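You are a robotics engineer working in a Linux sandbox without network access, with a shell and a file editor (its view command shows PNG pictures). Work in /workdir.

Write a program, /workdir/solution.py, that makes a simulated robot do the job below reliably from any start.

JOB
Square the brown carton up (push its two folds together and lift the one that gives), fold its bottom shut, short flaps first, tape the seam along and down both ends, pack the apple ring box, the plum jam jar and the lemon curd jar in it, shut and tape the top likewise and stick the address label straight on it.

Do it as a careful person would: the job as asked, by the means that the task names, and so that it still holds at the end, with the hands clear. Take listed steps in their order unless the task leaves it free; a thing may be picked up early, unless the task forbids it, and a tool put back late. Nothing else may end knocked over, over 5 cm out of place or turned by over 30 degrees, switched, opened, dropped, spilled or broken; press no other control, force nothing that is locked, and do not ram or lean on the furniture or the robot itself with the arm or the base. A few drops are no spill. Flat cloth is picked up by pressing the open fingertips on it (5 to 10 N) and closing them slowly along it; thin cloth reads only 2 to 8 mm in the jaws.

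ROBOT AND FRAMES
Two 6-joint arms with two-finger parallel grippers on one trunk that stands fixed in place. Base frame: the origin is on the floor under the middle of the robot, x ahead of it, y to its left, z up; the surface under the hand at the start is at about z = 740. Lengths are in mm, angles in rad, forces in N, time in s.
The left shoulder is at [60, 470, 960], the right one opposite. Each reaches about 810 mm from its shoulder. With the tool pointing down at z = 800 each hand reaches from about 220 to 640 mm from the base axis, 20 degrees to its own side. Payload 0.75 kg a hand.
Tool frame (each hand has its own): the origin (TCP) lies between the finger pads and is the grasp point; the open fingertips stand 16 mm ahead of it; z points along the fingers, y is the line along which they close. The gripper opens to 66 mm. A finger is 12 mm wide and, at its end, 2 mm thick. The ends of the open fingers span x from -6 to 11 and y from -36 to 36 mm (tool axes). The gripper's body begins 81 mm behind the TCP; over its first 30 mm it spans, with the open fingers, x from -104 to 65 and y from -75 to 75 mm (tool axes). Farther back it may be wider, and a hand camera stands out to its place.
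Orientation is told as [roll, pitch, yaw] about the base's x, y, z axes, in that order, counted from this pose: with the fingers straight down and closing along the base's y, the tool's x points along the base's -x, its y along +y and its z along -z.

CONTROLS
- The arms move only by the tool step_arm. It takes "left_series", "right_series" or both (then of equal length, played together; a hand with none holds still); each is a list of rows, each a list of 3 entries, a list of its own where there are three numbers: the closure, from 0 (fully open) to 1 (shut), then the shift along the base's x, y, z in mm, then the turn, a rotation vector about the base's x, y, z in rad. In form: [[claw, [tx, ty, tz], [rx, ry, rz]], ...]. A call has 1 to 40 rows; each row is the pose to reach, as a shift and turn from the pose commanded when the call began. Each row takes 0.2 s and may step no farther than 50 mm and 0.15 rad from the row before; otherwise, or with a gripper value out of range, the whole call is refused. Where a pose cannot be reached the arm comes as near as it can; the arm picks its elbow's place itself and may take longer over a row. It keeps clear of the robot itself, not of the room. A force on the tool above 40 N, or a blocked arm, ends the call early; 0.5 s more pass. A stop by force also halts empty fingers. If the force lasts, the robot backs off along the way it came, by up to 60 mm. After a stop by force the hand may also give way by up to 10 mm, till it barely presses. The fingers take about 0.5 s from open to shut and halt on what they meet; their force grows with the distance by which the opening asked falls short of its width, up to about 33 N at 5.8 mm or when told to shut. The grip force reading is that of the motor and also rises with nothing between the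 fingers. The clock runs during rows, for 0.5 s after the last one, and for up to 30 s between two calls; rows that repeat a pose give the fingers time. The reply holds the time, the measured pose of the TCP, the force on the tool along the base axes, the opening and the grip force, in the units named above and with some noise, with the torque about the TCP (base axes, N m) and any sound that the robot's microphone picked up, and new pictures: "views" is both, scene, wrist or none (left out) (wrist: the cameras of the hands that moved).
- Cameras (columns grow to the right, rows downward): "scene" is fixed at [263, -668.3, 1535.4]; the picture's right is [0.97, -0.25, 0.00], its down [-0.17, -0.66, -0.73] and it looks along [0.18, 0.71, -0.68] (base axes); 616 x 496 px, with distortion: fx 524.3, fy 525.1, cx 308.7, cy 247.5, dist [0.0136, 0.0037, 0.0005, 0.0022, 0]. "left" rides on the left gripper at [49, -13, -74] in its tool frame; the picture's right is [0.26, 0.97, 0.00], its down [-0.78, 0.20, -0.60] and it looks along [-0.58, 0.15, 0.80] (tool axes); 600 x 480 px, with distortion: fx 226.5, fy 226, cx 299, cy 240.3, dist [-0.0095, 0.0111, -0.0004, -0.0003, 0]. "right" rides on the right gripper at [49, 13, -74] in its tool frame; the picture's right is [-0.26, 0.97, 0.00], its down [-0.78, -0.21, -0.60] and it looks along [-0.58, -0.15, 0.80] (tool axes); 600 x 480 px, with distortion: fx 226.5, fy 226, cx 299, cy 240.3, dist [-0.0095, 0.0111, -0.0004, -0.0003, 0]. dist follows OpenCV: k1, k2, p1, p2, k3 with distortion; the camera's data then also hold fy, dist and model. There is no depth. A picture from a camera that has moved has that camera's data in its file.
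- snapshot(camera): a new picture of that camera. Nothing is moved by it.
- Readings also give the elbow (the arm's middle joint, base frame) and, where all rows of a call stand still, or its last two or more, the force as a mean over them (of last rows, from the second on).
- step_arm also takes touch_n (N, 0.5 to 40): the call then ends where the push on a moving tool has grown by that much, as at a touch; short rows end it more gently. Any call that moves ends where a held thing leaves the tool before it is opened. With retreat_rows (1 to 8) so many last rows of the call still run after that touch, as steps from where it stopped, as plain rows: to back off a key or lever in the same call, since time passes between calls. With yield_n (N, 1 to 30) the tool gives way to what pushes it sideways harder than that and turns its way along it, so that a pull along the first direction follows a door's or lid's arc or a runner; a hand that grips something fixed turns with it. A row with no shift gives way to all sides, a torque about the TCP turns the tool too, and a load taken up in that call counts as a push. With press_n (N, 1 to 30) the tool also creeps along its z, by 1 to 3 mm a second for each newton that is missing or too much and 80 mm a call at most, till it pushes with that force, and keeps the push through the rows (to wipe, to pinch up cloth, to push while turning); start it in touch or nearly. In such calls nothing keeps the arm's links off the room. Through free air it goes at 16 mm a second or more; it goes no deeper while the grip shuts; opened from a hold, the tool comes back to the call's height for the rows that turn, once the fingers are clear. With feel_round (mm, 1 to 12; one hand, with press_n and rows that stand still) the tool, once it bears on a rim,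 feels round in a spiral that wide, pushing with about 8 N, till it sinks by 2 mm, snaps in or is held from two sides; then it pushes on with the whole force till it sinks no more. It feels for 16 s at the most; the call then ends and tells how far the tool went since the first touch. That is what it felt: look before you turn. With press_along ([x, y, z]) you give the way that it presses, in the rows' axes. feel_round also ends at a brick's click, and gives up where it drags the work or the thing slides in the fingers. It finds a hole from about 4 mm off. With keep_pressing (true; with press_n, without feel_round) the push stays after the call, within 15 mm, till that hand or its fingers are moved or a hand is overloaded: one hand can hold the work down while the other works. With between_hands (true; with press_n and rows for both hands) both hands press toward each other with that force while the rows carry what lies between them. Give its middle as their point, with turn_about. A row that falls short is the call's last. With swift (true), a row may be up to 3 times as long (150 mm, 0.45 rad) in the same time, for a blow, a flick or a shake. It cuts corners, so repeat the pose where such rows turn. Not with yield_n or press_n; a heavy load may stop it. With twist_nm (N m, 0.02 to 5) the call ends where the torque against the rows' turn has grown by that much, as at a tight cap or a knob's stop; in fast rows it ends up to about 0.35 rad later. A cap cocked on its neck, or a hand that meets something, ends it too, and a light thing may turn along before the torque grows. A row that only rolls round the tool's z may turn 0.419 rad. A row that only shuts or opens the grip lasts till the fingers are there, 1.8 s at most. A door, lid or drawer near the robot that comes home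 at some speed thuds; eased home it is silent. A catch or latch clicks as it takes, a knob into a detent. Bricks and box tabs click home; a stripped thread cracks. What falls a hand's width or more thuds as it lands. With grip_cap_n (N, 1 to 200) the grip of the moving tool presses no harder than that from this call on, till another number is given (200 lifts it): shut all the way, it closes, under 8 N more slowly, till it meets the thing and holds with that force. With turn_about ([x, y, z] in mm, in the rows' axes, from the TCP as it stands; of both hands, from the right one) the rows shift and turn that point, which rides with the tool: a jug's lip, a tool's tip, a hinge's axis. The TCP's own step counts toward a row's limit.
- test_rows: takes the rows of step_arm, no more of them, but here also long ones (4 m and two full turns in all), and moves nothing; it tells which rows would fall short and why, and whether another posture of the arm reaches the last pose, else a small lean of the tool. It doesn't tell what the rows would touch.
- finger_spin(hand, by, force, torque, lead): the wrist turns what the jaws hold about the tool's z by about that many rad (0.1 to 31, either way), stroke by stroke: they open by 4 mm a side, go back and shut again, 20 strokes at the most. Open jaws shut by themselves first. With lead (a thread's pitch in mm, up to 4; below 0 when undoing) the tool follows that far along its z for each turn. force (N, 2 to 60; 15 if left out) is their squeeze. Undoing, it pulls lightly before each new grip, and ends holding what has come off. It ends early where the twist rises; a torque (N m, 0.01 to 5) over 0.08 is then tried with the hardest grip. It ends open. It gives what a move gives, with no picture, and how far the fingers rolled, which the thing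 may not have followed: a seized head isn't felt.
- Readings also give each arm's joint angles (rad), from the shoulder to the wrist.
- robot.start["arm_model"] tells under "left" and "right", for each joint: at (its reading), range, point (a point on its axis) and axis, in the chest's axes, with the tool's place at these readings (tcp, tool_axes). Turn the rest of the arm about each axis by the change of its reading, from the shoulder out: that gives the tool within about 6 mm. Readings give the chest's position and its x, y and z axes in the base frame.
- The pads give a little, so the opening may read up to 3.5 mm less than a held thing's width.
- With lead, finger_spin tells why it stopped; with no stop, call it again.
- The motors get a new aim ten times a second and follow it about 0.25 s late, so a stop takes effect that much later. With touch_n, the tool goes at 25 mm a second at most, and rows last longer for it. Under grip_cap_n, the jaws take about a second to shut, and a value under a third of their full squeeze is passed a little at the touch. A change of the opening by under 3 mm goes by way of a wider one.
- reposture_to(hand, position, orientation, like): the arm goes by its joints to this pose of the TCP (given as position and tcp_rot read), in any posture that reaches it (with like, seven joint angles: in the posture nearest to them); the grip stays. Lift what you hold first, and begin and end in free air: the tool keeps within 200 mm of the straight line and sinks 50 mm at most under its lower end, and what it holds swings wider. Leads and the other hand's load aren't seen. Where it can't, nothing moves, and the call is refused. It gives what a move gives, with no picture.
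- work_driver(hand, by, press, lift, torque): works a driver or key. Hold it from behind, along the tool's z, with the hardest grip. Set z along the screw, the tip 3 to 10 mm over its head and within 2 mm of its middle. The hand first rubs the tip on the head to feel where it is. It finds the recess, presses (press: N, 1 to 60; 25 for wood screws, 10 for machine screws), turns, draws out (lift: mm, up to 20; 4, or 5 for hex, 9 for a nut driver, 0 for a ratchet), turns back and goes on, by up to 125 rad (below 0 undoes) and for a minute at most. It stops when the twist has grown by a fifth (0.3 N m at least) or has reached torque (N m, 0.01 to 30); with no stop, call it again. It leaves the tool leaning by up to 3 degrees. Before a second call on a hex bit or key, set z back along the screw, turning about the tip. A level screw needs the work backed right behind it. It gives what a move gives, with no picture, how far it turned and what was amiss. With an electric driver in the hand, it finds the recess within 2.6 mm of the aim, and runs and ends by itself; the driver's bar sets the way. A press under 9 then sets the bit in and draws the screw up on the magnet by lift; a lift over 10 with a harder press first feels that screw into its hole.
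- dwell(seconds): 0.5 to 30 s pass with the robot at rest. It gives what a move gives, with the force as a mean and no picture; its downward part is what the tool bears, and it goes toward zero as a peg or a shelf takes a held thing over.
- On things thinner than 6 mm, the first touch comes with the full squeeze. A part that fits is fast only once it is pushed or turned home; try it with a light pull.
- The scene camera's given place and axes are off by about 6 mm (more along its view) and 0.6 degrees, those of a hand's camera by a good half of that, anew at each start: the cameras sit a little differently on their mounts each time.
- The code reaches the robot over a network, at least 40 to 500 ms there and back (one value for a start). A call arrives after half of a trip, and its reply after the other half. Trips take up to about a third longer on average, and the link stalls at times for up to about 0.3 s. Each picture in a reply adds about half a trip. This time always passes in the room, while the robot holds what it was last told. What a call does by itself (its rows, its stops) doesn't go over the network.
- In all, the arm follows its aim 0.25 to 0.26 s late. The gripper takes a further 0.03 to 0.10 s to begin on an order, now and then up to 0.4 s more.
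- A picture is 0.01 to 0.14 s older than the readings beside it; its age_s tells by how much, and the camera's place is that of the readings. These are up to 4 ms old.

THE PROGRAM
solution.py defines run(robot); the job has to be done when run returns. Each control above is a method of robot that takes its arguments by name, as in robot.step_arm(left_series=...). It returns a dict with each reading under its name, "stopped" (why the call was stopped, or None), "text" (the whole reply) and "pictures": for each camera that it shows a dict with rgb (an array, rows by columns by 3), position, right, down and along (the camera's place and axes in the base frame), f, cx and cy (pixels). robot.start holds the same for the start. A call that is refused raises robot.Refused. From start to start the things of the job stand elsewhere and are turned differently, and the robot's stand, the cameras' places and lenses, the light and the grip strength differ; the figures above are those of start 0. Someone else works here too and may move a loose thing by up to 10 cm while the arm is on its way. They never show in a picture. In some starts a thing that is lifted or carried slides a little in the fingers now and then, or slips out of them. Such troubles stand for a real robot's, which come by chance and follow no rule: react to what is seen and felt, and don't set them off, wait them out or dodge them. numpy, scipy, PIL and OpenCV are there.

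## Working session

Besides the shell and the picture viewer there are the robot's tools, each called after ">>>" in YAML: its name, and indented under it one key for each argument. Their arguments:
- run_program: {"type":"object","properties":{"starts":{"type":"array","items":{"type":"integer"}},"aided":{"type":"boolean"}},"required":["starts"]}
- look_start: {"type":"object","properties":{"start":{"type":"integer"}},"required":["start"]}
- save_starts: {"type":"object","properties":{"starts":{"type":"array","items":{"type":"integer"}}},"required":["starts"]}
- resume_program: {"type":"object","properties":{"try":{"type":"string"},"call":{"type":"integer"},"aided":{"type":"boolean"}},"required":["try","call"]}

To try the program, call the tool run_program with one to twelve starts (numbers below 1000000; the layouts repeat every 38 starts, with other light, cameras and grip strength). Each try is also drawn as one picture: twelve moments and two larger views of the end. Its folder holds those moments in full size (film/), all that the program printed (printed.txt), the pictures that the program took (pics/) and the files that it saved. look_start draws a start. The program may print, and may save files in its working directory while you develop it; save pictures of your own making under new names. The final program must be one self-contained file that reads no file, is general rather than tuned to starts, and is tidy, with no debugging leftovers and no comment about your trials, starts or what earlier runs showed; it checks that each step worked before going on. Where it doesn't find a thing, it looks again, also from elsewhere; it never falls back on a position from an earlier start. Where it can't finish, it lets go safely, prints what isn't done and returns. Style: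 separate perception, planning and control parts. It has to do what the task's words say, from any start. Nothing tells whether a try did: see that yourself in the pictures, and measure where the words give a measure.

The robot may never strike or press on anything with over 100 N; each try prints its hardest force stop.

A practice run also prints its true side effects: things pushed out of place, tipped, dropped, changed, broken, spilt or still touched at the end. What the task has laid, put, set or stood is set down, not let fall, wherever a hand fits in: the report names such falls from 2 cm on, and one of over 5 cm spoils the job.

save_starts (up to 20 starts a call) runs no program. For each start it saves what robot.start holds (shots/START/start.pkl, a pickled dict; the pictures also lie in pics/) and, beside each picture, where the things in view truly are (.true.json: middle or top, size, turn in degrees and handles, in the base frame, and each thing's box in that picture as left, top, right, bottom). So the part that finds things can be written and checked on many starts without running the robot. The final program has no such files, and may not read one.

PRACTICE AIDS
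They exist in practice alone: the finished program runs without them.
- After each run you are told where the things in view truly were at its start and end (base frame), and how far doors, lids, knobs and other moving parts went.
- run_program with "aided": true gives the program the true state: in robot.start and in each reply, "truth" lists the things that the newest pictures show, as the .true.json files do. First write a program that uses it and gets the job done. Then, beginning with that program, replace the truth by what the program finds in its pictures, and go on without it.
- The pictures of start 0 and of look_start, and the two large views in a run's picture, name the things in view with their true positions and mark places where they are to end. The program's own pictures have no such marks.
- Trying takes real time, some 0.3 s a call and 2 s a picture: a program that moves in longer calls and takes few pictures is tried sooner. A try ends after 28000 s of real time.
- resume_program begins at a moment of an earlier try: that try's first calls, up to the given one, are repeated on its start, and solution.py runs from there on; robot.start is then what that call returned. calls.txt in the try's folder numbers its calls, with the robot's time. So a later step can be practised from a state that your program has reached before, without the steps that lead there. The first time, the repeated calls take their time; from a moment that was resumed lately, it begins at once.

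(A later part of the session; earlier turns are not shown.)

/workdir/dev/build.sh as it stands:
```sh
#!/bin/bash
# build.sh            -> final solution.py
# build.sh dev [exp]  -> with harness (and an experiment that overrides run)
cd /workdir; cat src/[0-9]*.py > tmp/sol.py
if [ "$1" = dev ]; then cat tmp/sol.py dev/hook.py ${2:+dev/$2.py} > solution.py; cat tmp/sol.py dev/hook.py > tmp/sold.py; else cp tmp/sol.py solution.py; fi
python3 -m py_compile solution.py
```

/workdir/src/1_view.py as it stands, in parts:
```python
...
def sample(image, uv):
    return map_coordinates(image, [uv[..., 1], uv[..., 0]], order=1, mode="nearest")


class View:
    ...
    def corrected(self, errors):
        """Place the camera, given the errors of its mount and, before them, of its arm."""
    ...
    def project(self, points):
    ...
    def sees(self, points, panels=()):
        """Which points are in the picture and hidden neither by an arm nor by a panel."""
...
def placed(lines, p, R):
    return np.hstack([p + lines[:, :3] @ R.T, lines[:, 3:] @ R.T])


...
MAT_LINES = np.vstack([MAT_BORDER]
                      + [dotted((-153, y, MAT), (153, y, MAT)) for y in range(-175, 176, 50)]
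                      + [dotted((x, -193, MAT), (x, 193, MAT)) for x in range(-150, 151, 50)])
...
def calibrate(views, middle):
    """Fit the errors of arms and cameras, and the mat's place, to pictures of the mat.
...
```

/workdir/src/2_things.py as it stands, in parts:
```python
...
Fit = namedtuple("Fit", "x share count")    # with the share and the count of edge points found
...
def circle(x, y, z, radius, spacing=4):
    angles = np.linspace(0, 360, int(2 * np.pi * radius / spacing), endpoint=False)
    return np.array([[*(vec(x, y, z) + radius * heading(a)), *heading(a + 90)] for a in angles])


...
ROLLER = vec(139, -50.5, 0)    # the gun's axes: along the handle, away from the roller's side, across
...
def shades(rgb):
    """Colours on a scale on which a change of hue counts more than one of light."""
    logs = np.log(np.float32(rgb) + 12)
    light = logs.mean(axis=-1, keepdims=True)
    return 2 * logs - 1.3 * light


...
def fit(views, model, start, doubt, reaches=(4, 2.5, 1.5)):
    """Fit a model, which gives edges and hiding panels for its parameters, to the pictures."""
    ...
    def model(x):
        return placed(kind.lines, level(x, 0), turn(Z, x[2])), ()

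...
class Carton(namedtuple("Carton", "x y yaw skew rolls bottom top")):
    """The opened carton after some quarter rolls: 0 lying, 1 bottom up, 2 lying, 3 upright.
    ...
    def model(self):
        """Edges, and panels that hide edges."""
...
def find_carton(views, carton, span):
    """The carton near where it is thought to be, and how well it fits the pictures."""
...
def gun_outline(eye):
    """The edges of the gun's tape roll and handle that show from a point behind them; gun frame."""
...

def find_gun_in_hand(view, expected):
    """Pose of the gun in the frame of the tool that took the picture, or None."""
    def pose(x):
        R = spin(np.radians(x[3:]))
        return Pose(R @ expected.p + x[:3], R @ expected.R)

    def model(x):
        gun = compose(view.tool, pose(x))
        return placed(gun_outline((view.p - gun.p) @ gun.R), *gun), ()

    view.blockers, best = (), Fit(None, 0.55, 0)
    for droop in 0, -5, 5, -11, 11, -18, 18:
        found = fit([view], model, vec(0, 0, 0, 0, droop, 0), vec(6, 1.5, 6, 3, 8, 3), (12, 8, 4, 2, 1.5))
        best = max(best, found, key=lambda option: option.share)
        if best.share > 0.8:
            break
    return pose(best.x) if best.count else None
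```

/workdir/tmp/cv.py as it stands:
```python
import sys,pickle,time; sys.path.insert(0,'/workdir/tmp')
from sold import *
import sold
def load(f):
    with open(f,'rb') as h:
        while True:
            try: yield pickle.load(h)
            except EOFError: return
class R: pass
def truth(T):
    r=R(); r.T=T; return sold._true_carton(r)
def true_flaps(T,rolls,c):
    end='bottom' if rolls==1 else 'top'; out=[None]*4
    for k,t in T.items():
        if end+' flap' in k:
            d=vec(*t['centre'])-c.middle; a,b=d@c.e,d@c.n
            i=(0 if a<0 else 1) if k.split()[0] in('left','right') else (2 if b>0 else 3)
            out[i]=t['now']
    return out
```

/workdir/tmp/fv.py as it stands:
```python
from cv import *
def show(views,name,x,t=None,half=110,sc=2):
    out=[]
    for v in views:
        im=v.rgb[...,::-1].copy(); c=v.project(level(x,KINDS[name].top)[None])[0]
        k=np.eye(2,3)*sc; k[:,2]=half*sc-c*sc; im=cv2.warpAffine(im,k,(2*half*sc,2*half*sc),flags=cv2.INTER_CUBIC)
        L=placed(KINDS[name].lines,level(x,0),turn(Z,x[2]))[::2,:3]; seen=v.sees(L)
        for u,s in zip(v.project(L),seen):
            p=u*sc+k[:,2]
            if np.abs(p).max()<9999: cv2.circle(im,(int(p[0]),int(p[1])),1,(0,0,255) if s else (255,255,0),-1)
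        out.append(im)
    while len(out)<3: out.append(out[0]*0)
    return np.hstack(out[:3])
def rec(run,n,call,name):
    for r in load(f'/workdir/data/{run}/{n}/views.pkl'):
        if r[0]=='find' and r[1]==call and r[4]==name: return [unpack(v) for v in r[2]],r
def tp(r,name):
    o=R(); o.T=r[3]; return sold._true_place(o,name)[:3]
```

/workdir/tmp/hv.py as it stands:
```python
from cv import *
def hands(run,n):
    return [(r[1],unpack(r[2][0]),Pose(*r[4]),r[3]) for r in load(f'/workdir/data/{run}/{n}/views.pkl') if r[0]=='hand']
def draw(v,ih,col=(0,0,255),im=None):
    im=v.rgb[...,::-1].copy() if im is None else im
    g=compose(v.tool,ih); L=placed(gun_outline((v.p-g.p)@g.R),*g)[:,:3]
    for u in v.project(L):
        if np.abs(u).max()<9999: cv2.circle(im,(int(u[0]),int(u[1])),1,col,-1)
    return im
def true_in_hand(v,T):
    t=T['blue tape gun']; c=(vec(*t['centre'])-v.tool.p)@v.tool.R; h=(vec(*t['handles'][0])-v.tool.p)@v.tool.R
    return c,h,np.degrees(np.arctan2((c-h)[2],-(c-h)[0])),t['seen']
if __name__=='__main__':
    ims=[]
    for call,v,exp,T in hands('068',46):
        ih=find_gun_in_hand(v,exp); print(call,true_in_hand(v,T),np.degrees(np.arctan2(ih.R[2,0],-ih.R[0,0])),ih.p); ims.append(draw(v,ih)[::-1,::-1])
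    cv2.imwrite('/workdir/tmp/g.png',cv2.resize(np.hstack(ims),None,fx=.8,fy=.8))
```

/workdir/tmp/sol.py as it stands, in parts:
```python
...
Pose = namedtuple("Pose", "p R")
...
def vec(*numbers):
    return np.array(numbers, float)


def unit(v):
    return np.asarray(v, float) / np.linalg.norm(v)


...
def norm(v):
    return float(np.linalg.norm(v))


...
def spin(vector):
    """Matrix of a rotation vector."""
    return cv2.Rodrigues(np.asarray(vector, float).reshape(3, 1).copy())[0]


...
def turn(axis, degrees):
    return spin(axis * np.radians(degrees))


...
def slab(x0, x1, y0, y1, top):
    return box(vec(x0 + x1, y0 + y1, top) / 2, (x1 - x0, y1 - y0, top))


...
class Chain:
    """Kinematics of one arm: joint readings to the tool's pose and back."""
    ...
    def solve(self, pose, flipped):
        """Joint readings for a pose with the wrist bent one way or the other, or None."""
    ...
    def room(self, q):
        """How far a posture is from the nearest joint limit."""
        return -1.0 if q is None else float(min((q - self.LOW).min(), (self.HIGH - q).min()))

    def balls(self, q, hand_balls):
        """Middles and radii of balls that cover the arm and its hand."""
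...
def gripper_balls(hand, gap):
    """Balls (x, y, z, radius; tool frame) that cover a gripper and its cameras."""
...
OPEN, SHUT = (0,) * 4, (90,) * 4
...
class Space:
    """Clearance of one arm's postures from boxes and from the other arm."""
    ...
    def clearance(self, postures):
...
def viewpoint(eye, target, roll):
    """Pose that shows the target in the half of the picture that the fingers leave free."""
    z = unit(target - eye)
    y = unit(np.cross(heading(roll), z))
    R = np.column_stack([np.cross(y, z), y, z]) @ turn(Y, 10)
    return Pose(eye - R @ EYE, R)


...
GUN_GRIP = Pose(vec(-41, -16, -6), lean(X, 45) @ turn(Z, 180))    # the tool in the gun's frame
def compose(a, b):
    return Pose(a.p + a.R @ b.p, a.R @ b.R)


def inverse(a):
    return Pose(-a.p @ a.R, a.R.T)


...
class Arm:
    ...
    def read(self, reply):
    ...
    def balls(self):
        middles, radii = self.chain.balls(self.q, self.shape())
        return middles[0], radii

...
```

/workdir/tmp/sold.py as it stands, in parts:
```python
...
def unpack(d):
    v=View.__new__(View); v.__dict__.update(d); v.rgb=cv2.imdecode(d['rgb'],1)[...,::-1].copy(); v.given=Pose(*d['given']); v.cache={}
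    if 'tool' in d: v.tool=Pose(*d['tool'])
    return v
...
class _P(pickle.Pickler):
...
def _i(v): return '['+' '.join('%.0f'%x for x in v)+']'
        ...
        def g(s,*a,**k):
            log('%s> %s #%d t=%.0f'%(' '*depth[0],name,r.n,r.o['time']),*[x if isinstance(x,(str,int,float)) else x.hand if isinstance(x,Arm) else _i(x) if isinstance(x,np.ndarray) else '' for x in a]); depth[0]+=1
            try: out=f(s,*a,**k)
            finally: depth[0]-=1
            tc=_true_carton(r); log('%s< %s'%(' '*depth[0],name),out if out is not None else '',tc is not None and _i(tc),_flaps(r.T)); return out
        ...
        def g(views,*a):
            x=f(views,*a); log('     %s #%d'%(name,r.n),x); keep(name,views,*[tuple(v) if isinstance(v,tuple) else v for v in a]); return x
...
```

```bash
cd /workdir && sed -n '/^def shades/,/^def edge_marks/p' src/2_things.py | head -36; sed -n '/^class Carton/,/^def flap_evidence/p' src/2_things.py; cat > tmp/cw.py <<'E'
from cv import *
def recs(run,n): return [r for r in load(f'/workdir/data/{run}/{n}/views.pkl') if r[0]=='carton']
def drawc(views,c,col=(0,0,255),ims=None):
    ims=ims or [v.rgb[...,::-1].copy() for v in views]
    L,P=c.model()
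    for v,im in zip(views,ims):
        for u in v.project(L[v.sees(L[:,:3],P),:3]): cv2.circle(im,(int(u[0]),int(u[1])),1,col,-1)
    return ims
if __name__=='__main__':
    r=[r for r in recs('068',int(sys.argv[1])) if r[1]==int(sys.argv[2])][0]
    views=[unpack(v) for v in r[2]]; c=Carton(*r[4]); x,f=find_carton(views,c,r[5]); print(c,x,f[1:],truth(r[3]))
    ims=drawc(views,x); ims=drawc(views,c,(255,255,0),ims)
    cv2.imwrite('/workdir/tmp/g.png',cv2.resize(np.hstack([i[:480] for i in ims]),None,fx=.85,fy=.85))
E
cd tmp; python3 cw.py 52 203
```

```text
def shades(rgb):
    """Colours on a scale on which a change of hue counts more than one of light."""
    logs = np.log(np.float32(rgb) + 12)
    light = logs.mean(axis=-1, keepdims=True)
    return 2 * logs - 1.3 * light


def slide(views, lines, panels, x, span, yaw_span):
    """The place (x, y, yaw) near x at which a model's edges lie best on the pictures' edges."""
    steps = np.linspace(-span, span, 21)
    turns = np.linspace(-yaw_span, yaw_span, 11) if yaw_span else [0]
    shifts = (steps[:, None, None] * X + steps[None, :, None] * Y).reshape(-1, 1, 3)
    pivot, scores = level(x, 0), np.zeros((len(turns), len(shifts)))
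    for view in views:
        shown = lines[view.sees(lines[:, :3], panels)]
        if len(shown) < 5:
            continue
        shown = shown[::1 + len(shown) // 200]
        along = view.project(shown[:, :3] + shown[:, 3:]) - view.project(shown[:, :3])
        slant = np.round(np.arctan2(along[:, 1], along[:, 0]) / np.radians(30)).astype(int) % 6
        image = cv2.GaussianBlur(shades(view.rgb), (0, 0), 1)
        dv, du = np.gradient(image, axis=(0, 1))
        blur = max(1, span / 14 * view.K[0, 0] / np.median(np.linalg.norm(shown[:, :3] - view.p, axis=1)))
        maps = []
        for a in range(0, 180, 30):
            edge = (np.linalg.norm(dv * cos(a) - du * sin(a), axis=2)
                    - np.linalg.norm(du * cos(a) + dv * sin(a), axis=2))
            edge = np.sqrt(np.clip(edge / 0.08, 0, 1))
            maps.append(np.pad(cv2.GaussianBlur(edge, (0, 0), blur)[1:-1, 1:-1], 1))
        for score, yaw in zip(scores, turns):
            uv = view.project(pivot + (shown[:, :3] - pivot) @ turn(Z, yaw).T + shifts)
            uv = np.clip(np.round(uv), 0, np.array(view.rgb.shape[1::-1]) - 1).astype(int)
            score += np.array(maps)[slant, uv[..., 1], uv[..., 0]].sum(axis=1)
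    i, j = np.unravel_index(scores.argmax(), scores.shape)
    return x + np.r_[shifts[j, 0, :2], turns[i], np.zeros(len(x) - 3)] if scores.any() else x

class Carton(namedtuple("Carton", "x y yaw skew rolls bottom top")):
    """The opened carton after some quarter rolls: 0 lying, 1 bottom up, 2 lying, 3 upright.

    For each end it holds the angles by which the four flaps are folded in (None: not known).
    """

    LONG, SHORT, FLAP = 107.0, 81.5, 80.0    # from the middle to the walls; a flap's length

    @property
    def e(self):
        return heading(self.yaw)

    @property
    def n(self):
        return heading(self.yaw + 90)

    @property
    def middle(self):
        return vec(self.x, self.y, (850, 870.5, 850, 792)[self.rolls])

    @property
    def rim(self):
        """The middle between the creases of the upper long flaps."""
        return self.middle + Z * 48

    @property
    def upper(self):
        return self.bottom if self.rolls == 1 else self.top

    def with_flaps(self, angles):
        """The carton with some of its upper flaps at other angles."""
        upper = tuple(angles.get(flap, angle) for flap, angle in enumerate(self.upper))
        return self._replace(**{"bottom" if self.rolls == 1 else "top": upper})

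    @property
    def solid(self):
        lines = self.with_flaps({flap: 0 for flap in range(4) if self.upper[flap] is None}).model()[0]
        local = (lines[:, :3] - self.middle) @ turn(Z, self.yaw)
        low, high = local.min(axis=0), local.max(axis=0)
        return box(self.middle + turn(Z, self.yaw) @ (low + high) / 2, high - low + 4, self.yaw)

    def sides(self):
        """For each wall: the ways along it and outward, its half length, its distance, its creases' height."""
        R = turn(Z, self.yaw) @ turn(Y, 90 * (self.rolls - 1))
        long, short = (X, heading(90 + self.skew)) if self.rolls % 2 else (heading(self.skew), Y)
        long, short = R @ long * (-1 if self.rolls == 3 else 1), R @ short
        return ([(short, long * side, self.SHORT, self.LONG, R[:, 2] * 44) for side in (-1, 1)]
                + [(long, short * side, self.LONG, self.SHORT, R[:, 2] * 48) for side in (1, -1)])

    def flap(self, which, end, angle):
        """Free edges and panel of a flap at the bottom (1) or top (-1) end."""
        along, out, half, away, crease = self.sides()[which]
        up, edge = unit(crease) * end, along * (half - 4.3)
        hinge = self.middle + out * away + crease * end
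        way, face = up * cos(angle) - out * sin(angle), out * cos(angle) + up * sin(angle)
        lines = [dotted(*(hinge + face * 1.5 + edge * k + way * reach for reach in (3, self.FLAP))) for k in (1, -1)]
        lines.append(dotted(*(hinge + face * 0.5 + edge * k + way * self.FLAP for k in (1, -1))))
        return np.vstack(lines), [hinge - edge, edge * 2, way * self.FLAP]

    def model(self):
        """Edges, and panels that hide edges."""
        lines, panels, sides = [], [], self.sides()
        for which, (along, out, half, away, crease) in enumerate(sides):
            up, face = unit(crease), self.middle + out * away
            corner = face + out * 1.5 + along * (half + 1) * np.sign(np.cross(along, out) @ up)
            lines.append(dotted(corner - up * 44, corner + up * 44))
            panels.append([face - along * half - crease, along * half * 2, crease * 2])
            for end, flaps in (1, self.bottom), (-1, self.top):
                if flaps == SHUT:
                    lines.append(dotted(*(face + out * 0.8 + along * (half - 4.3) * k + (crease + up * 2.3) * end
                                          for k in (1, -1))))
                    panels.append([face + crease * end - along * half, along * half * 2, -out * away])
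                elif flaps[which] is not None:
                    edges, panel = self.flap(which, end, flaps[which])
                    lines.append(edges)
                    panels.append(panel)
        return np.vstack(lines), np.array(panels)


def find_carton(views, carton, span):
    """The carton near where it is thought to be, and how well it fits the pictures."""
    def model(x):
        return Carton(*x, *carton[4:]).model()

    def from_skew(skew):
        x = np.r_[carton[:3], skew]
        for reach in (span, span / 4) if span > 40 else (span,):
            x = slide(views, *model(x), x, reach, 3 + reach / 4)
        return fit(views, model, x, vec(10, 10, 5, 6), (5, 4, 2.5, 1.5))

    found = from_skew(carton.skew)
    if carton.rolls == 0 and found.share < 0.55:
        found = max([found] + [from_skew(skew) for skew in (3, 13, 20)], key=lambda option: option.share)
    return Carton(*found.x, *carton[4:]), found


def flap_evidence(views, carton, which, angles):
Carton(x=np.float64(363.49799081619176), y=np.float64(-131.9918285445633), yaw=np.float64(-19.33526570619162), skew=np.float64(-1.6942415958462993), rolls=1, bottom=(90, 90, 90, 90), top=(0, 0, 0, 0)) Carton(x=np.float64(365.35023442392475), y=np.float64(-110.42324394383793), yaw=np.float64(-19.504988613804215), skew=np.float64(-1.4693892033164646), rolls=1, bottom=(90, 90, 90, 90), top=(0, 0, 0, 0)) (np.float64(0.6040268456375839), 90) [ 361.  -131.   871.   -19.3   90. ]
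```

View /workdir/tmp/g.png

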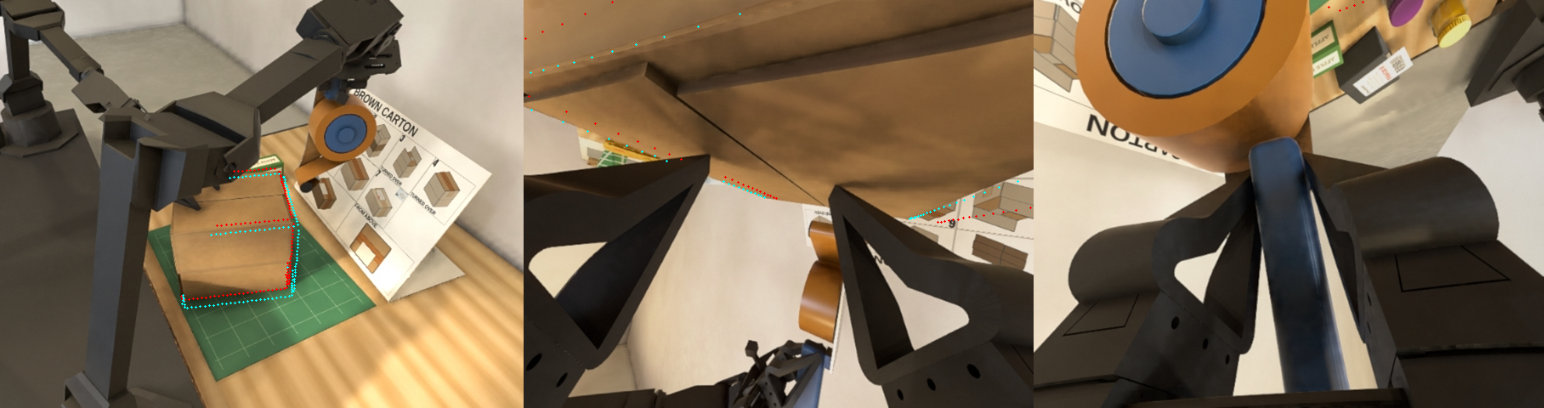

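```bash
cd /workdir && cat tmp/calt.py; sed -n '/^def calibrate/,$p' src/1_view.py; grep -h " cal " runs/068_start52/log.txt | cut -c1-200
```

```text
from fv import *
import glob
kind=KINDS[FLAT_CARTON]; model=lambda x:(placed(kind.lines,level(x,0),turn(Z,x[2])),())
for f in sys.argv[1:]:
  for r in load(f):
    if r[0]=='find' and len(r[2])>5: break
  V=[unpack(v) for v in r[2]]; m0=r[5][2]; t0=time.time()
  for v in V: v.corrected(np.zeros(15 if v.name in HANDS else 6))
  e,mat,c=calibrate(V,rough_mat([v for v in V if v.name=='scene']))
  x=find(V,FLAT_CARTON,mat,160,mat); S=[v for v in V if v.name=='scene']; a=fit(S,model,slide(S,*model(x),x,14,2),vec(10,10,5)).x
  print(f.split('/')[-2],mat-m0,'sum',sum(c),'scene',[k for k,v in zip(c,V) if v.name=='scene'],a-x,[None if p is None else sold._i((p-tp(r,nm))[:2]) for nm in GOODS+(LABEL,) for p in [find(V,nm,mat+Y*330,230,mat)]],int(time.time()-t0))
def calibrate(views, middle):
    """Fit the errors of arms and cameras, and the mat's place, to pictures of the mat.

    Returns the errors by camera, the mat's middle and each picture's count of fitting marks.
    """
    parts = {"scene": slice(2, 8), LEFT: slice(8, 23), RIGHT: slice(23, 38)}
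    doubt = np.r_[40, 40, SCENE_DOUBT, ARM_DOUBT, ARM_DOUBT]

    def place(x):
        for view in views:
            view.corrected((x * doubt)[parts[view.name]])
        return middle + np.r_[x[:2] * doubt[:2], 0]

    def improve(x, misses, noise):
        def cost(x):
            centre = place(x)
            miss = np.concatenate([misses(i, view, centre) for i, view in enumerate(views)]) / noise
            return np.r_[softened(miss), x]
        return least_squares(cost, x, max_nfev=8).x

    def off_outline(i, view, centre):
        rays, facing = outlines[i]
        return ((view.on_plane(rays, MAT) - centre)[:, :2] * facing - np.abs(facing) * MAT_HALF).sum(axis=1)

    def off_marks(i, view, centre):
        points, uv, across = marks[i]
        return ((view.project(points + centre) - uv) * across).sum(axis=1)

    def off_marks_and_fingers(i, view, centre):
        points, uv, across = fingers[i]
        off = (view.project(view.tool.p + points @ view.tool.R.T) - uv) * across if len(uv) else uv
        return np.r_[off_marks(i, view, centre), 0.4 * off.sum(axis=1)]

    x = np.zeros(len(doubt))
    centre = place(x)
    found = [green_outline(view) for view in views]
    for gate in (90, 25, 8):
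        outlines = found
        near = [np.abs(off_outline(i, view, centre)) < gate for i, view in enumerate(views)]
        outlines = [(rays[k], facing[k]) for (rays, facing), k in zip(found, near)]
        x = improve(x, off_outline, gate / 6)
        centre = place(x)
    for reach in (7, 4, 2):
        marks = [mat_marks(view, centre, reach) for view in views]
        fingers = [finger_marks(view) for view in views]
        x = improve(x, off_marks_and_fingers, reach / 8)
        centre = place(x)
    counts = [int((np.abs(off_marks(i, view, centre)) < 0.5).sum()) for i, view in enumerate(views)]
    return {name: (x * doubt)[part] for name, part in parts.items()}, centre, counts
     cal [ 395. -151.    0.] [301, 141, 0, 184, 183, 225, 17, 159, 165, 152, 188, 210, 329, 86, 5, 309, 126]
```

```bash
cd /workdir/tmp && cat > cs.py <<'E'
from fv import *
for n in sys.argv[1:]:
  R_=list(load(f'/workdir/data/068/{n}/views.pkl'))
  r=[r for r in R_ if r[0]=='find' and len(r[2])>5][0]
  V=[unpack(v) for v in r[2]]; m0=r[5][2]; S=[v for v in V if v.name=='scene'][0]; old=Pose(S.p,S.R)
  for v in V: v.corrected(np.zeros(15 if v.name in HANDS else 6))
  e,mat,c=calibrate(V,m0)
  pts=np.array([[400,-130,z] for z in (742,920.)]); uv=S.project(pts); new=Pose(S.p,S.R); S.p,S.R=old
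  print(n,'scene',[k for k,v in zip(c,V) if v.name=='scene'],'old-new px',(S.project(pts)-uv).ravel(),'err',e['scene'][:3],np.degrees(e['scene'][3:]))
  if n=='52':
    S.p,S.R=new; im=S.rgb[...,::-1].copy()
    for u in S.project(MAT_LINES[:,:3]+mat): im[int(u[1]+.5),int(u[0]+.5)]=(0,0,255)
    cv2.imwrite('g.png',cv2.resize(im,None,fx=1.6,fy=1.6))
E
python3 cs.py 52 51 46 62 40
```

```text
52 scene [5] old-new px [-0. -0. -0. -0.] err [-0.1  0.   0.1] [-0. -0.  0.]
51 scene [208] old-new px [-3.3 -4.7 -3.7 -4.3] err [ 3.9  5.3 -9. ] [-0.4  0.1  0.6]
46 scene [149] old-new px [-0.  0. -0.  0.] err [2.8 5.8 2.9] [ 0.1 -0.6  0.1]
62 scene [299] old-new px [-0.1  0.  -0.1  0. ] err [-7.7 -0.8  7. ] [0.1 0.2 0.4]
40 scene [273] old-new px [-0.1  0.  -0.1  0. ] err [ 0.9 -4.4  1.7] [-0.2  0.1  0.2]
```

View /workdir/tmp/g.png

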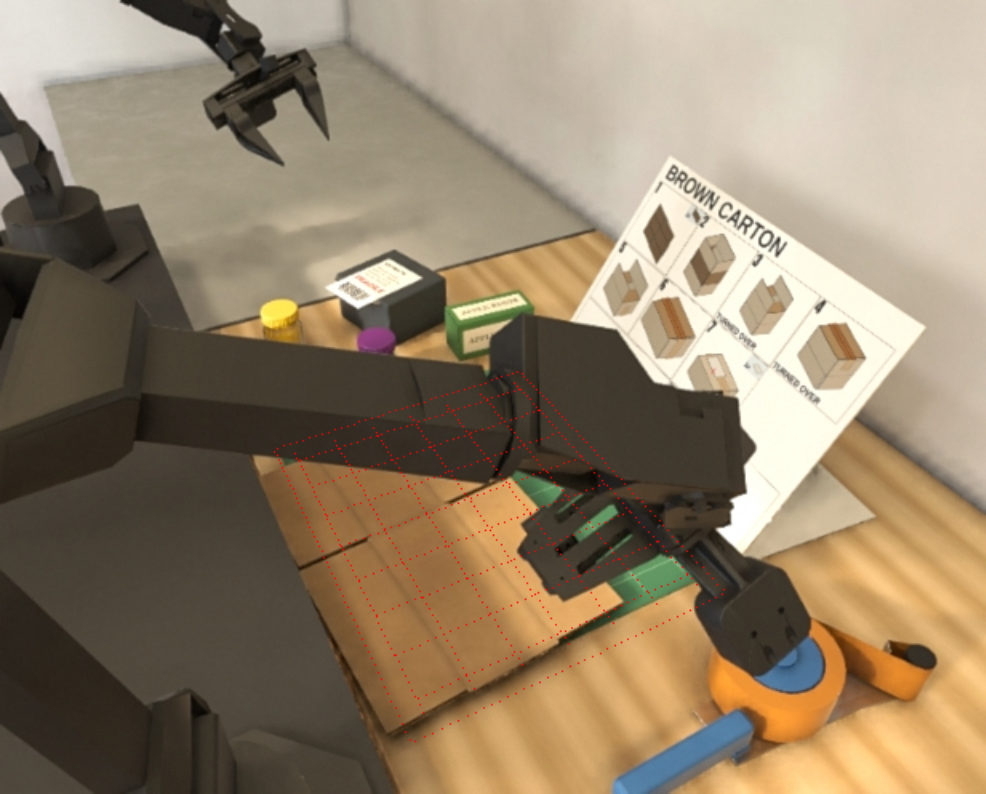

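```bash
cd /workdir/tmp && cat top.py | head -30; cat > rest.py <<'E'
from cv import *
import glob,json
cams=[]
for n in range(38):
    s=pickle.load(open(f'/workdir/shots/{n}/start.pkl','rb')); cams.append(vec(*s['pictures']['scene']['position']))
cams=np.array(cams)
pic=s['pictures']
states=[Carton(392,-120,0,0,0,OPEN,OPEN),Carton(392,-125,-18,0,1,OPEN,OPEN),Carton(392,-145,0,0,3,SHUT,OPEN),Carton(430,-55,-30,0,3,SHUT,SHUT)]
P=np.vstack([c.model()[0][::12,:3] for c in states]+[np.array([(x,y,745) for x in (280,400,520,640) for y in (-380,-260,-140,-20,100,220)])])
def hidden(cam,m,r):
    d=P-cam; far=np.linalg.norm(d,axis=1); d=d/far[:,None]; b=m-cam; al=d@b.T
    return (((b*b).sum(1)-al**2<r**2)&(al<far[:,None])).any(1).mean()
hand=sys.argv[1]; ch=Chain(hand); side=-ch.sign
work=[slab(185,1000,-1200,600,860),slab(270,560,-290,40,1010)]
sp=Space(ch,gripper_balls(hand,66),work)
out=[]
for ex,ey,ez,roll in itertools.product((60,120,180,240,300,340,420),(120,200,290,360,430,520,620,700),(1020,1090,1160,1240),range(0,360,30)):
    eye=vec(ex,ey*side,ez); tgt=vec(410,-100+100*side,820)
    pose=viewpoint(eye,tgt,roll); q=ch.solve(pose,False)
    if ch.room(q)<0.2 or abs(q[4])<0.45 or abs(q[3])>1.6: continue
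    c=sp.clearance(q[None])[0]
    if c<45: continue
    m,r=ch.balls(q,gripper_balls(hand,66)); h=np.array([hidden(c_,m[0],r) for c_ in cams])
    out.append((h.mean(),np.sort(h)[-4:].mean(),norm(eye-vec(410,-100,830)),c,ex,ey*side,ez,roll,q))
pose=viewpoint(vec(340, 290 if side > 0 else -430, 1090), vec(420, -115 + 170 * side, 800), 90 * side); q=ch.solve(pose,False); m,r=ch.balls(q,gripper_balls(hand,66)); h=np.array([hidden(c_,m[0],r) for c_ in cams]); print('now %.2f %.2f'%(h.mean(),np.sort(h)[-4:].mean()),q)
for lo,hi in (0,430),(430,500),(500,600),(600,900):
    for o in sorted([o for o in out if lo<o[2]<hi],key=lambda o:o[0]+o[1]/2)[:4]: print('%.2f %.2f d%.0f c%.0f'%o[:4],o[4:8],o[8])
E
python3 rest.py right; python3 rest.py left
```

```text
import sys,pickle; sys.path.insert(0,'/workdir/tmp')
from sol import *
W=pickle.load(open('/workdir/data/layouts.pkl','rb'))
def scene_of(n,gun=None):
    T,m=W[n]; R_=np.random.default_rng(n); sc=Scene(level(T.get('mat',m),0))
    for nm in GOODS+(LABEL,): sc.places[nm]=vec(*T[nm]['centre'][:2],wrapped(T[nm]['yaw']+90*(nm==LABEL),180))
    g=T.get('blue tape gun',dict(centre=[m[0]+R_.uniform(0,75),m[1]-R_.uniform(305,350)],yaw=R_.uniform(-5,23))); sc.places[GUN]=vec(*g['centre'][:2],g['yaw'])
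    if gun is not None: sc.places[GUN]=vec(m[0]+gun[0],m[1]+gun[1],gun[2])
    c=T.get('brown carton',dict(centre=[m[0]-10,m[1]+70,0],yaw=-100)); sc.places[FLAT_CARTON]=vec(*(vec(*c['centre'])+heading(c['yaw'])*80)[:2],c['yaw'])
    return sc
def spaces_of(sc,cl=0): return {h:Space(Chain(h),gripper_balls(h,66*(1-cl)),sc.solids()) for h in HANDS}
def draw(sc,txt='',pts=(),k=.36):
    im=np.full((int(620*k),int(1150*k),3),255,np.uint8); P=lambda p:(int((450-p[1])*k),int((760-p[0])*k))
    def B(b,c):
        q=[b.centre+b.R@(b.half*vec(i,j,0)) for i,j in((1,1),(1,-1),(-1,-1),(-1,1))]; cv2.polylines(im,[np.array([P(x) for x in q])],True,c,1)
    B(sc.furniture[0],(0,0,0)); B(box(sc.mat,(340,420,1)),(0,160,0)); B(PLATFORM,(90,90,90)); B(slab(sc.mat[0]+205,900,sc.mat[1]-300,sc.mat[1]+300,1),(150,150,150))
    for nm,p in sc.places.items():
        for b in gun_parts(p) if nm==GUN else [solid(nm,p)]: B(b,{GUN:(255,0,0),LABEL:(200,0,200),FLAT_CARTON:(0,100,200)}.get(nm,(0,0,255)))
    for p in pts: cv2.circle(im,P(p),1,(0,0,0),-1)
    cv2.putText(im,txt,(4,14),0,.5,(0,0,0)); return im
if __name__=='__main__':
    I=[draw(scene_of(int(n)),n) for n in sys.argv[1:]]
    while len(I)%3: I.append(I[0]*0)
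    cv2.imwrite('/workdir/tmp/o.png',np.vstack([np.hstack(I[i:i+3]) for i in range(0,len(I),3)]))
now 0.23 0.69 [-0.3 -0.2  2.2  0.7  1.2  1. ]
0.00 0.03 d399 c63 (60, -120, 1020, 150) [ 1.8  0.5  1.7 -0.9  1.8 -0.2]
0.00 0.03 d411 c50 (60, -200, 1020, 210) [ 2.1 -0.   2.4 -1.   1.5 -1.5]
0.00 0.04 d399 c56 (60, -120, 1020, 180) [ 1.9  0.3  2.  -1.   1.7 -1.1]
0.00 0.04 d411 c46 (60, -200, 1020, 180) [ 2.   0.2  2.3 -1.   1.6 -0.6]
0.00 0.02 d441 c67 (60, -290, 1020, 150) [ 2.1 -0.1  2.4 -1.   1.6  0.4]
0.00 0.03 d441 c70 (60, -290, 1020, 120) [ 2.1 -0.1  2.4 -0.9  1.6  0.6]
0.00 0.04 d441 c73 (60, -290, 1020, 90) [ 2.  -0.2  2.4 -0.9  1.5  0.8]
0.00 0.04 d447 c62 (60, -200, 1090, 210) [ 2.1 -0.2  2.3 -0.9  1.6 -1.6]
0.01 0.14 d548 c203 (60, -200, 1240, 180) [ 2.  -0.2  1.7 -0.8  1.9 -1.3]
0.02 0.13 d537 c131 (180, -360, 1240, 210) [ 1.2 -1.   2.1 -0.4  1.4 -2.5]
0.02 0.14 d574 c134 (180, -430, 1240, 180) [ 0.6 -1.1  2.1 -0.   1.4 -2.4]
0.02 0.15 d549 c100 (120, -430, 1160, 60) [ 1.5 -1.1  2.2 -0.5  1.6  0.2]
0.00 0.01 d693 c46 (120, -700, 1020, 120) [-1.8 -0.   2.3  0.5  2.   2.1]
0.00 0.01 d693 c46 (120, -700, 1020, 90) [-1.7 -0.1  2.2  0.5  2.   2.5]
0.01 0.09 d670 c61 (180, -700, 1020, 120) [-1.5 -0.   2.2  0.7  1.9  2.3]
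0.01 0.09 d670 c46 (180, -700, 1020, 240) [-1.4  0.3  2.1  0.7  2.   0.7]
now 0.07 0.56 [ 0.2 -0.2  2.2  1.   1.   1.1]
0.00 0.00 d411 c68 (120, 120, 1020, 120) [ 1.7 -0.1  2.4 -1.5  0.9 -1.8]
0.00 0.00 d411 c54 (120, 120, 1020, 150) [ 1.8  0.1  2.3 -1.5  1.1 -1. ]
0.00 0.00 d411 c71 (120, 120, 1020, 240) [ 1.7  0.2  1.9 -1.1  1.3  0.3]
0.00 0.00 d411 c65 (120, 120, 1020, 270) [ 1.7  0.2  1.9 -1.1  1.2  0.5]
0.00 0.00 d455 c117 (60, 120, 1020, 0) [ 1.8 -0.1  2.2 -1.1  1.1  2.5]
0.00 0.00 d455 c90 (60, 120, 1020, 60) [ 1.8 -0.1  2.3 -1.3  1.1 -2.6]
0.00 0.00 d455 c86 (60, 120, 1020, 90) [ 1.9 -0.1  2.4 -1.3  1.1 -2.3]
0.00 0.00 d455 c86 (60, 120, 1020, 120) [ 1.9 -0.   2.4 -1.4  1.2 -1.8]
0.00 0.00 d529 c145 (60, 120, 1160, 120) [ 1.9 -0.3  2.  -1.   1.3 -2.3]
0.00 0.00 d529 c169 (60, 120, 1160, 150) [ 2.  -0.1  2.  -1.   1.4 -1.6]
0.00 0.00 d529 c181 (60, 120, 1160, 180) [ 1.9  0.   1.8 -1.   1.6 -0.9]
0.00 0.00 d529 c175 (60, 120, 1160, 210) [ 1.9  0.1  1.6 -0.9  1.6 -0.4]
0.00 0.00 d617 c171 (60, 200, 1240, 150) [ 2.1 -0.4  1.9 -0.9  1.6 -1.6]
0.00 0.00 d617 c206 (60, 200, 1240, 180) [ 2.  -0.3  1.8 -0.9  1.7 -1. ]
0.00 0.00 d617 c234 (60, 200, 1240, 210) [ 2.  -0.2  1.6 -0.9  1.7 -0.6]
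0.00 0.00 d617 c240 (60, 200, 1240, 240) [ 1.9 -0.1  1.5 -0.8  1.8 -0.3]
```

```bash
cd /workdir/tmp && cat > rest2.py <<'E'
exec(open('rest.py').read().split('out=[]')[0])
for ex,ey,ez,roll in itertools.product((90,140),(260 if side<0 else 200,),(1070,1130),(-120,-90,-60,0,60,90,120,180)):
    eye=vec(ex,ey*side,ez); tgt=vec(410,-100+70*side,820)
    pose=viewpoint(eye,tgt,roll); q=ch.solve(pose,False)
    if ch.room(q)<0.2 or abs(q[5])>1.3: continue
    m,r=ch.balls(q,gripper_balls(hand,66)); h=np.array([hidden(c_,m[0],r) for c_ in cams])
    print('%.2f %.2f c%.0f'%(h.mean(),np.sort(h)[-4:].mean(),sp.clearance(q[None])[0]),eye,roll,q,pose.p)
E
python3 rest2.py right; python3 rest2.py left
```

```text
0.01 0.14 c89 [  90. -260. 1070.] 60 [ 1.8 -0.3  2.2 -0.8  1.5  0.8] [ 155.2 -210.3 1035.9]
0.01 0.12 c95 [  90. -260. 1070.] 90 [ 1.8 -0.2  2.2 -0.9  1.5  0.5] [ 146.6 -207.8 1025.8]
0.01 0.10 c101 [  90. -260. 1070.] 120 [ 1.9 -0.2  2.2 -0.9  1.5  0.2] [ 140.  -209.6 1016.8]
0.00 0.02 c58 [  90. -260. 1070.] 180 [ 2.  -0.2  2.4 -1.   1.5 -0.5] [ 130.  -233.2  995.5]
0.02 0.23 c120 [  90. -260. 1130.] 60 [ 1.7 -0.3  2.  -0.7  1.6  0.6] [ 152.8 -212.2 1089.3]
0.02 0.17 c124 [  90. -260. 1130.] 90 [ 1.8 -0.3  2.  -0.8  1.6  0.3] [ 142.3 -209.2 1079.4]
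0.02 0.16 c127 [  90. -260. 1130.] 120 [ 1.9 -0.3  2.1 -0.8  1.6  0. ] [ 133.9 -211.4 1070.1]
0.02 0.15 c87 [  90. -260. 1130.] 180 [ 2.  -0.4  2.3 -0.9  1.6 -0.8] [ 122.2 -236.9 1050.6]
0.03 0.23 c45 [ 140. -260. 1070.] 60 [ 1.5 -0.3  2.2 -0.8  1.3  0.6] [ 202.3 -209.3 1032.2]
0.02 0.17 c50 [ 140. -260. 1070.] 90 [ 1.6 -0.3  2.2 -0.9  1.3  0.3] [ 191.8 -206.3 1022. ]
0.02 0.16 c56 [ 140. -260. 1070.] 120 [ 1.7 -0.3  2.3 -0.9  1.3  0.1] [ 183.9 -208.4 1012.7]
0.01 0.09 c57 [ 140. -260. 1070.] 180 [ 1.8 -0.3  2.5 -1.1  1.3 -0.6] [ 173.2 -232.1  992.5]
0.03 0.23 c87 [ 140. -260. 1130.] 60 [ 1.5 -0.4  2.  -0.6  1.4  0.4] [ 199.4 -211.5 1085.3]
0.02 0.22 c88 [ 140. -260. 1130.] 90 [ 1.6 -0.3  2.  -0.7  1.4  0.1] [ 187.2 -208.  1075.8]
0.02 0.19 c90 [ 140. -260. 1130.] 120 [ 1.7 -0.3  2.1 -0.8  1.5 -0.2] [ 177.5 -210.6 1066.5]
0.03 0.27 c89 [ 140. -260. 1130.] 180 [ 1.8 -0.5  2.3 -0.9  1.4 -1. ] [ 165.1 -236.3 1048.2]
0.00 0.00 c126 [  90.  200. 1070.] -120 [ 1.9 -0.1  2.2 -1.1  1.3  0.3] [ 126.   130.6 1028. ]
0.00 0.00 c134 [  90.  200. 1070.] -90 [ 1.8 -0.2  2.1 -1.   1.2  0.5] [ 132.1  129.1 1037.1]
0.00 0.00 c137 [  90.  200. 1070.] -60 [ 1.8 -0.2  2.1 -0.9  1.2  0.8] [ 144.3  132.9 1049.3]
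0.00 0.00 c98 [  90.  200. 1070.] 180 [ 2.  -0.1  2.3 -1.2  1.3 -0.2] [ 120.   143.5 1008.5]
0.00 0.00 c161 [  90.  200. 1130.] -120 [ 1.9 -0.2  2.  -0.9  1.4  0. ] [ 122.4  133.2 1081.4]
0.00 0.00 c166 [  90.  200. 1130.] -90 [ 1.8 -0.2  1.9 -0.9  1.3  0.3] [ 130.3  131.2 1091. ]
0.00 0.01 c169 [  90.  200. 1130.] -60 [ 1.7 -0.3  1.9 -0.8  1.3  0.6] [ 144.1  135.4 1102.2]
0.00 0.00 c125 [  90.  200. 1130.] 180 [ 2.  -0.3  2.2 -1.1  1.3 -0.5] [ 114.7  149.2 1061.5]
0.00 0.01 c108 [ 140.  200. 1070.] -120 [ 1.7 -0.2  2.2 -1.1  1.   0.1] [ 169.4  128.7 1026.2]
0.00 0.01 c108 [ 140.  200. 1070.] -90 [ 1.6 -0.2  2.2 -1.   1.   0.4] [ 176.9  126.8 1035.9]
0.01 0.05 c116 [ 140.  200. 1070.] -60 [ 1.5 -0.3  2.1 -0.8  0.9  0.7] [ 191.8  131.5 1047.7]
0.00 0.00 c86 [ 140.  200. 1070.] 180 [ 1.8 -0.2  2.4 -1.3  1.  -0.3] [ 162.9  141.9 1006.9]
0.00 0.02 c135 [ 140.  200. 1130.] -120 [ 1.7 -0.3  2.  -0.9  1.2 -0.1] [ 166.   131.7 1079.6]
0.00 0.03 c137 [ 140.  200. 1130.] -90 [ 1.6 -0.3  2.  -0.8  1.2  0.1] [ 175.3  129.4 1089.5]
0.01 0.07 c138 [ 140.  200. 1130.] -60 [ 1.5 -0.3  1.9 -0.6  1.1  0.5] [ 191.3  134.2 1099.9]
0.00 0.00 c117 [ 140.  200. 1130.] 180 [ 1.8 -0.3  2.2 -1.   1.1 -0.7] [ 157.6  148.2 1060.1]
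```

```bash
cd /workdir && python3 - <<'E'
import re
p='src/2_things.py'; s=open(p).read()
a=s.index('def find_gun_in_hand')
s=s[:a]+'''def find_gun_in_hand(view, expected):
    """Pose of the gun in the frame of the tool that took the picture, or None."""
    def pose(x):
        R = spin(np.radians(x[3:]))
        return Pose(R @ expected.p + x[:3], R @ expected.R)

    def model(x):
        gun = compose(view.tool, pose(x))
        return placed(gun_outline((view.p - gun.p) @ gun.R), *gun), ()

    def slipped():
        """The places between the fingers at which the most edges show."""
        places = [vec(x, 0, z, 0, droop, 0) for x, z, droop in
                  itertools.product(range(-30, 31, 6), range(-30, 31, 6), range(-24, 25, 8))]
        yield from sorted(places, key=lambda x: -np.mean(sample(edges, view.project(model(x)[0][:, :3]))))[:10]

    edges = np.linalg.norm(np.gradient(cv2.GaussianBlur(shades(view.rgb), (0, 0), 1), axis=(0, 1)), axis=(0, 3))
    edges = cv2.GaussianBlur(np.minimum(edges, 0.06), (0, 0), 4)
    view.blockers, best = (), Fit(None, 0.7, 0)
    for start in itertools.chain([np.zeros(6)], slipped()):
        found = fit([view], model, start, vec(6, 1.5, 6, 3, 8, 3), (12, 8, 4, 2, 1.5))
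        best = max(best, found, key=lambda option: option.share * (option.count > 70))
        if best.share > 0.85:
            break
    return pose(best.x) if best.count else None
'''
s=s.replace("best = max(best, found, key=lambda option: option.share * (option.count > 70))","best = found if found.share > best.share and found.count > 70 else best")
open(p,'w').write(s)
E
sed -n 5,10p src/1_view.py; dev/build.sh dev x3; cd tmp; cat > hv3.py <<'E'
from hv import *
_fit=sold.fit; best=[]
def fit_(*a,**k):
    f=_fit(*a,**k); best.append(f[1:]); return f
sold.fit=fit_
R_=np.random.default_rng(0); bad=0; tot=0; ims=[]
for n in (46,45,52,57,62,66,69):
    for call,v,exp,T in hands('068',n):
        if n==46: exp=inverse(GUN_GRIP) if call==206 else ih
        best.clear(); t0=time.time(); ih=sold.find_gun_in_hand(v,exp); c,h,a,s=true_in_hand(v,T)
        if ih is None: print(n,call,None,max(best)); continue
        if len(best)>1 or n==46: print(n,call,'true',sold._i(c),'%.0f'%a,'| est',sold._i(ih.p),'%.0f'%np.degrees(np.arctan2(ih.R[2,0],-ih.R[0,0])),'share %.2f %d'%max(best),len(best),'%.1fs'%(time.time()-t0))
        if n==46: ims.append(draw(v,ih)[::-1,::-1])
        d=unit(R_.normal(size=3)*(1,0,1))*R_.uniform(10,24); Rr=turn(Y,R_.uniform(-15,15))
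        j=sold.find_gun_in_hand(v,Pose(Rr@ih.p+d,Rr@ih.R)); tot+=1
        e=None if j is None else norm(j.p+j.R@ROLLER-ih.p-ih.R@ROLLER)
        if e is None or e>4: print('   perturbed',n,call,d,e)
print(tot); cv2.imwrite('/workdir/tmp/g.png',cv2.resize(np.hstack(ims),None,fx=.6,fy=.6))
E
python3 hv3.py
```

```text
# =============================================================================

def sample(image, uv):
    return map_coordinates(image, [uv[..., 1], uv[..., 0]], order=1, mode="nearest")

/workdir/tmp/sold.py:799: RuntimeWarning: invalid value encountered in arccos
  toward, half = azimuth(eye - middle), np.degrees(np.arccos(radius / norm(FLAT * (eye - middle))))
Traceback (most recent call last):
  File "/workdir/tmp/hv3.py", line 10, in <module>
    best.clear(); t0=time.time(); ih=sold.find_gun_in_hand(v,exp); c,h,a,s=true_in_hand(v,T)
                                     ~~~~~~~~~~~~~~~~~~~~~^^^^^^^
  File "/workdir/tmp/sold.py", line 827, in find_gun_in_hand
    for start in itertools.chain([np.zeros(6)], slipped()):
                 ~~~~~~~~~~~~~~~^^^^^^^^^^^^^^^^^^^^^^^^^^
  File "/workdir/tmp/sold.py", line 822, in slipped
    yield from sorted(places, key=lambda x: -np.mean(sample(edges, view.project(model(x)[0][:, :3]))))[:10]
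               ~~~~~~^^^^^^^^^^^^^^^^^^^^^^^^^^^^^^^^^^^^^^^^^^^^^^^^^^^^^^^^^^^^^^^^^^^^^^^^^^^^^^^^^
  File "/workdir/tmp/sold.py", line 822, in <lambda>
    yield from sorted(places, key=lambda x: -np.mean(sample(edges, view.project(model(x)[0][:, :3]))))[:10]
                                                                                ~~~~~^^^
  File "/workdir/tmp/sold.py", line 816, in model
    return placed(gun_outline((view.p - gun.p) @ gun.R), *gun), ()
                  ~~~~~~~~~~~^^^^^^^^^^^^^^^^^^^^^^^^^^
  File "/workdir/tmp/sold.py", line 803, in gun_outline
    *[dotted(flank + Z * 18, flank - Z * 18, 2) for flank in flanks],
      ~~~~~~^^^^^^^^^^^^^^^^^^^^^^^^^^^^^^^^^^^
  File "/workdir/tmp/sold.py", line 313, in dotted
    count = max(2, int(norm(b - a) / spacing + 0.01))
                   ~~~^^^^^^^^^^^^^^^^^^^^^^^^^^^^^^
ValueError: cannot convert float NaN to integer
```

```bash
cd /workdir && sed -i 's|np.degrees(np.arccos(radius / norm(FLAT \* (eye - middle))))|np.degrees(np.arccos(min(0.9, radius / norm(FLAT * (eye - middle)))))|' src/2_things.py && dev/build.sh dev x3; cd tmp; python3 hv3.py
```

```text
46 206 true [11 -20 34] 134 | est [14 -17 38] 136 share 0.92 157 2 2.1s
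46 210 true [11 -12 36] 133 | est [14 -16 37] 134 share 0.87 150 1 0.4s
46 224 true [18 -13 38] 141 | est [20 -16 38] 142 share 0.89 145 3 2.3s
45 270 true [30 -15 27] 129 | est [33 -13 30] 130 share 0.81 121 11 5.2s
   perturbed 45 270 [21.7 -0.  -7.9] 4.074289340444777
45 606 true [30 -14 26] 130 | est [33 -13 29] 130 share 0.83 123 11 5.1s
52 274 true [30 -11 23] 144 | est [35 -16 22] 145 share 0.90 128 3 2.3s
   perturbed 57 522 [23.4  0.  -0.9] None
62 252 None (np.float64(0.5579710144927537), 77)
   perturbed 66 240 [-13.   -0.  -10.6] None
   perturbed 66 674 [22.8  0.  -6.5] None
69 589 true [31 -11 22] 131 | est [35 -12 29] 131 share 0.83 119 11 5.1s
66
```

```bash
cd /workdir/tmp; cat > hv4.py <<'E'
from hv import *
ims=[]
for n,k in (62,252),(45,270),(69,589):
    call,v,exp,T=[h for h in hands('068',n) if h[0]==k][0]
    ih=sold.find_gun_in_hand(v,exp); im=draw(v,exp,(255,255,0))
    if ih: draw(v,ih,im=im)
    ims.append(im[::-1,::-1])
cv2.imwrite('/workdir/tmp/g.png',cv2.resize(np.hstack(ims),None,fx=.75,fy=.75))
E
python3 hv4.py
```

```text
(no output)
```

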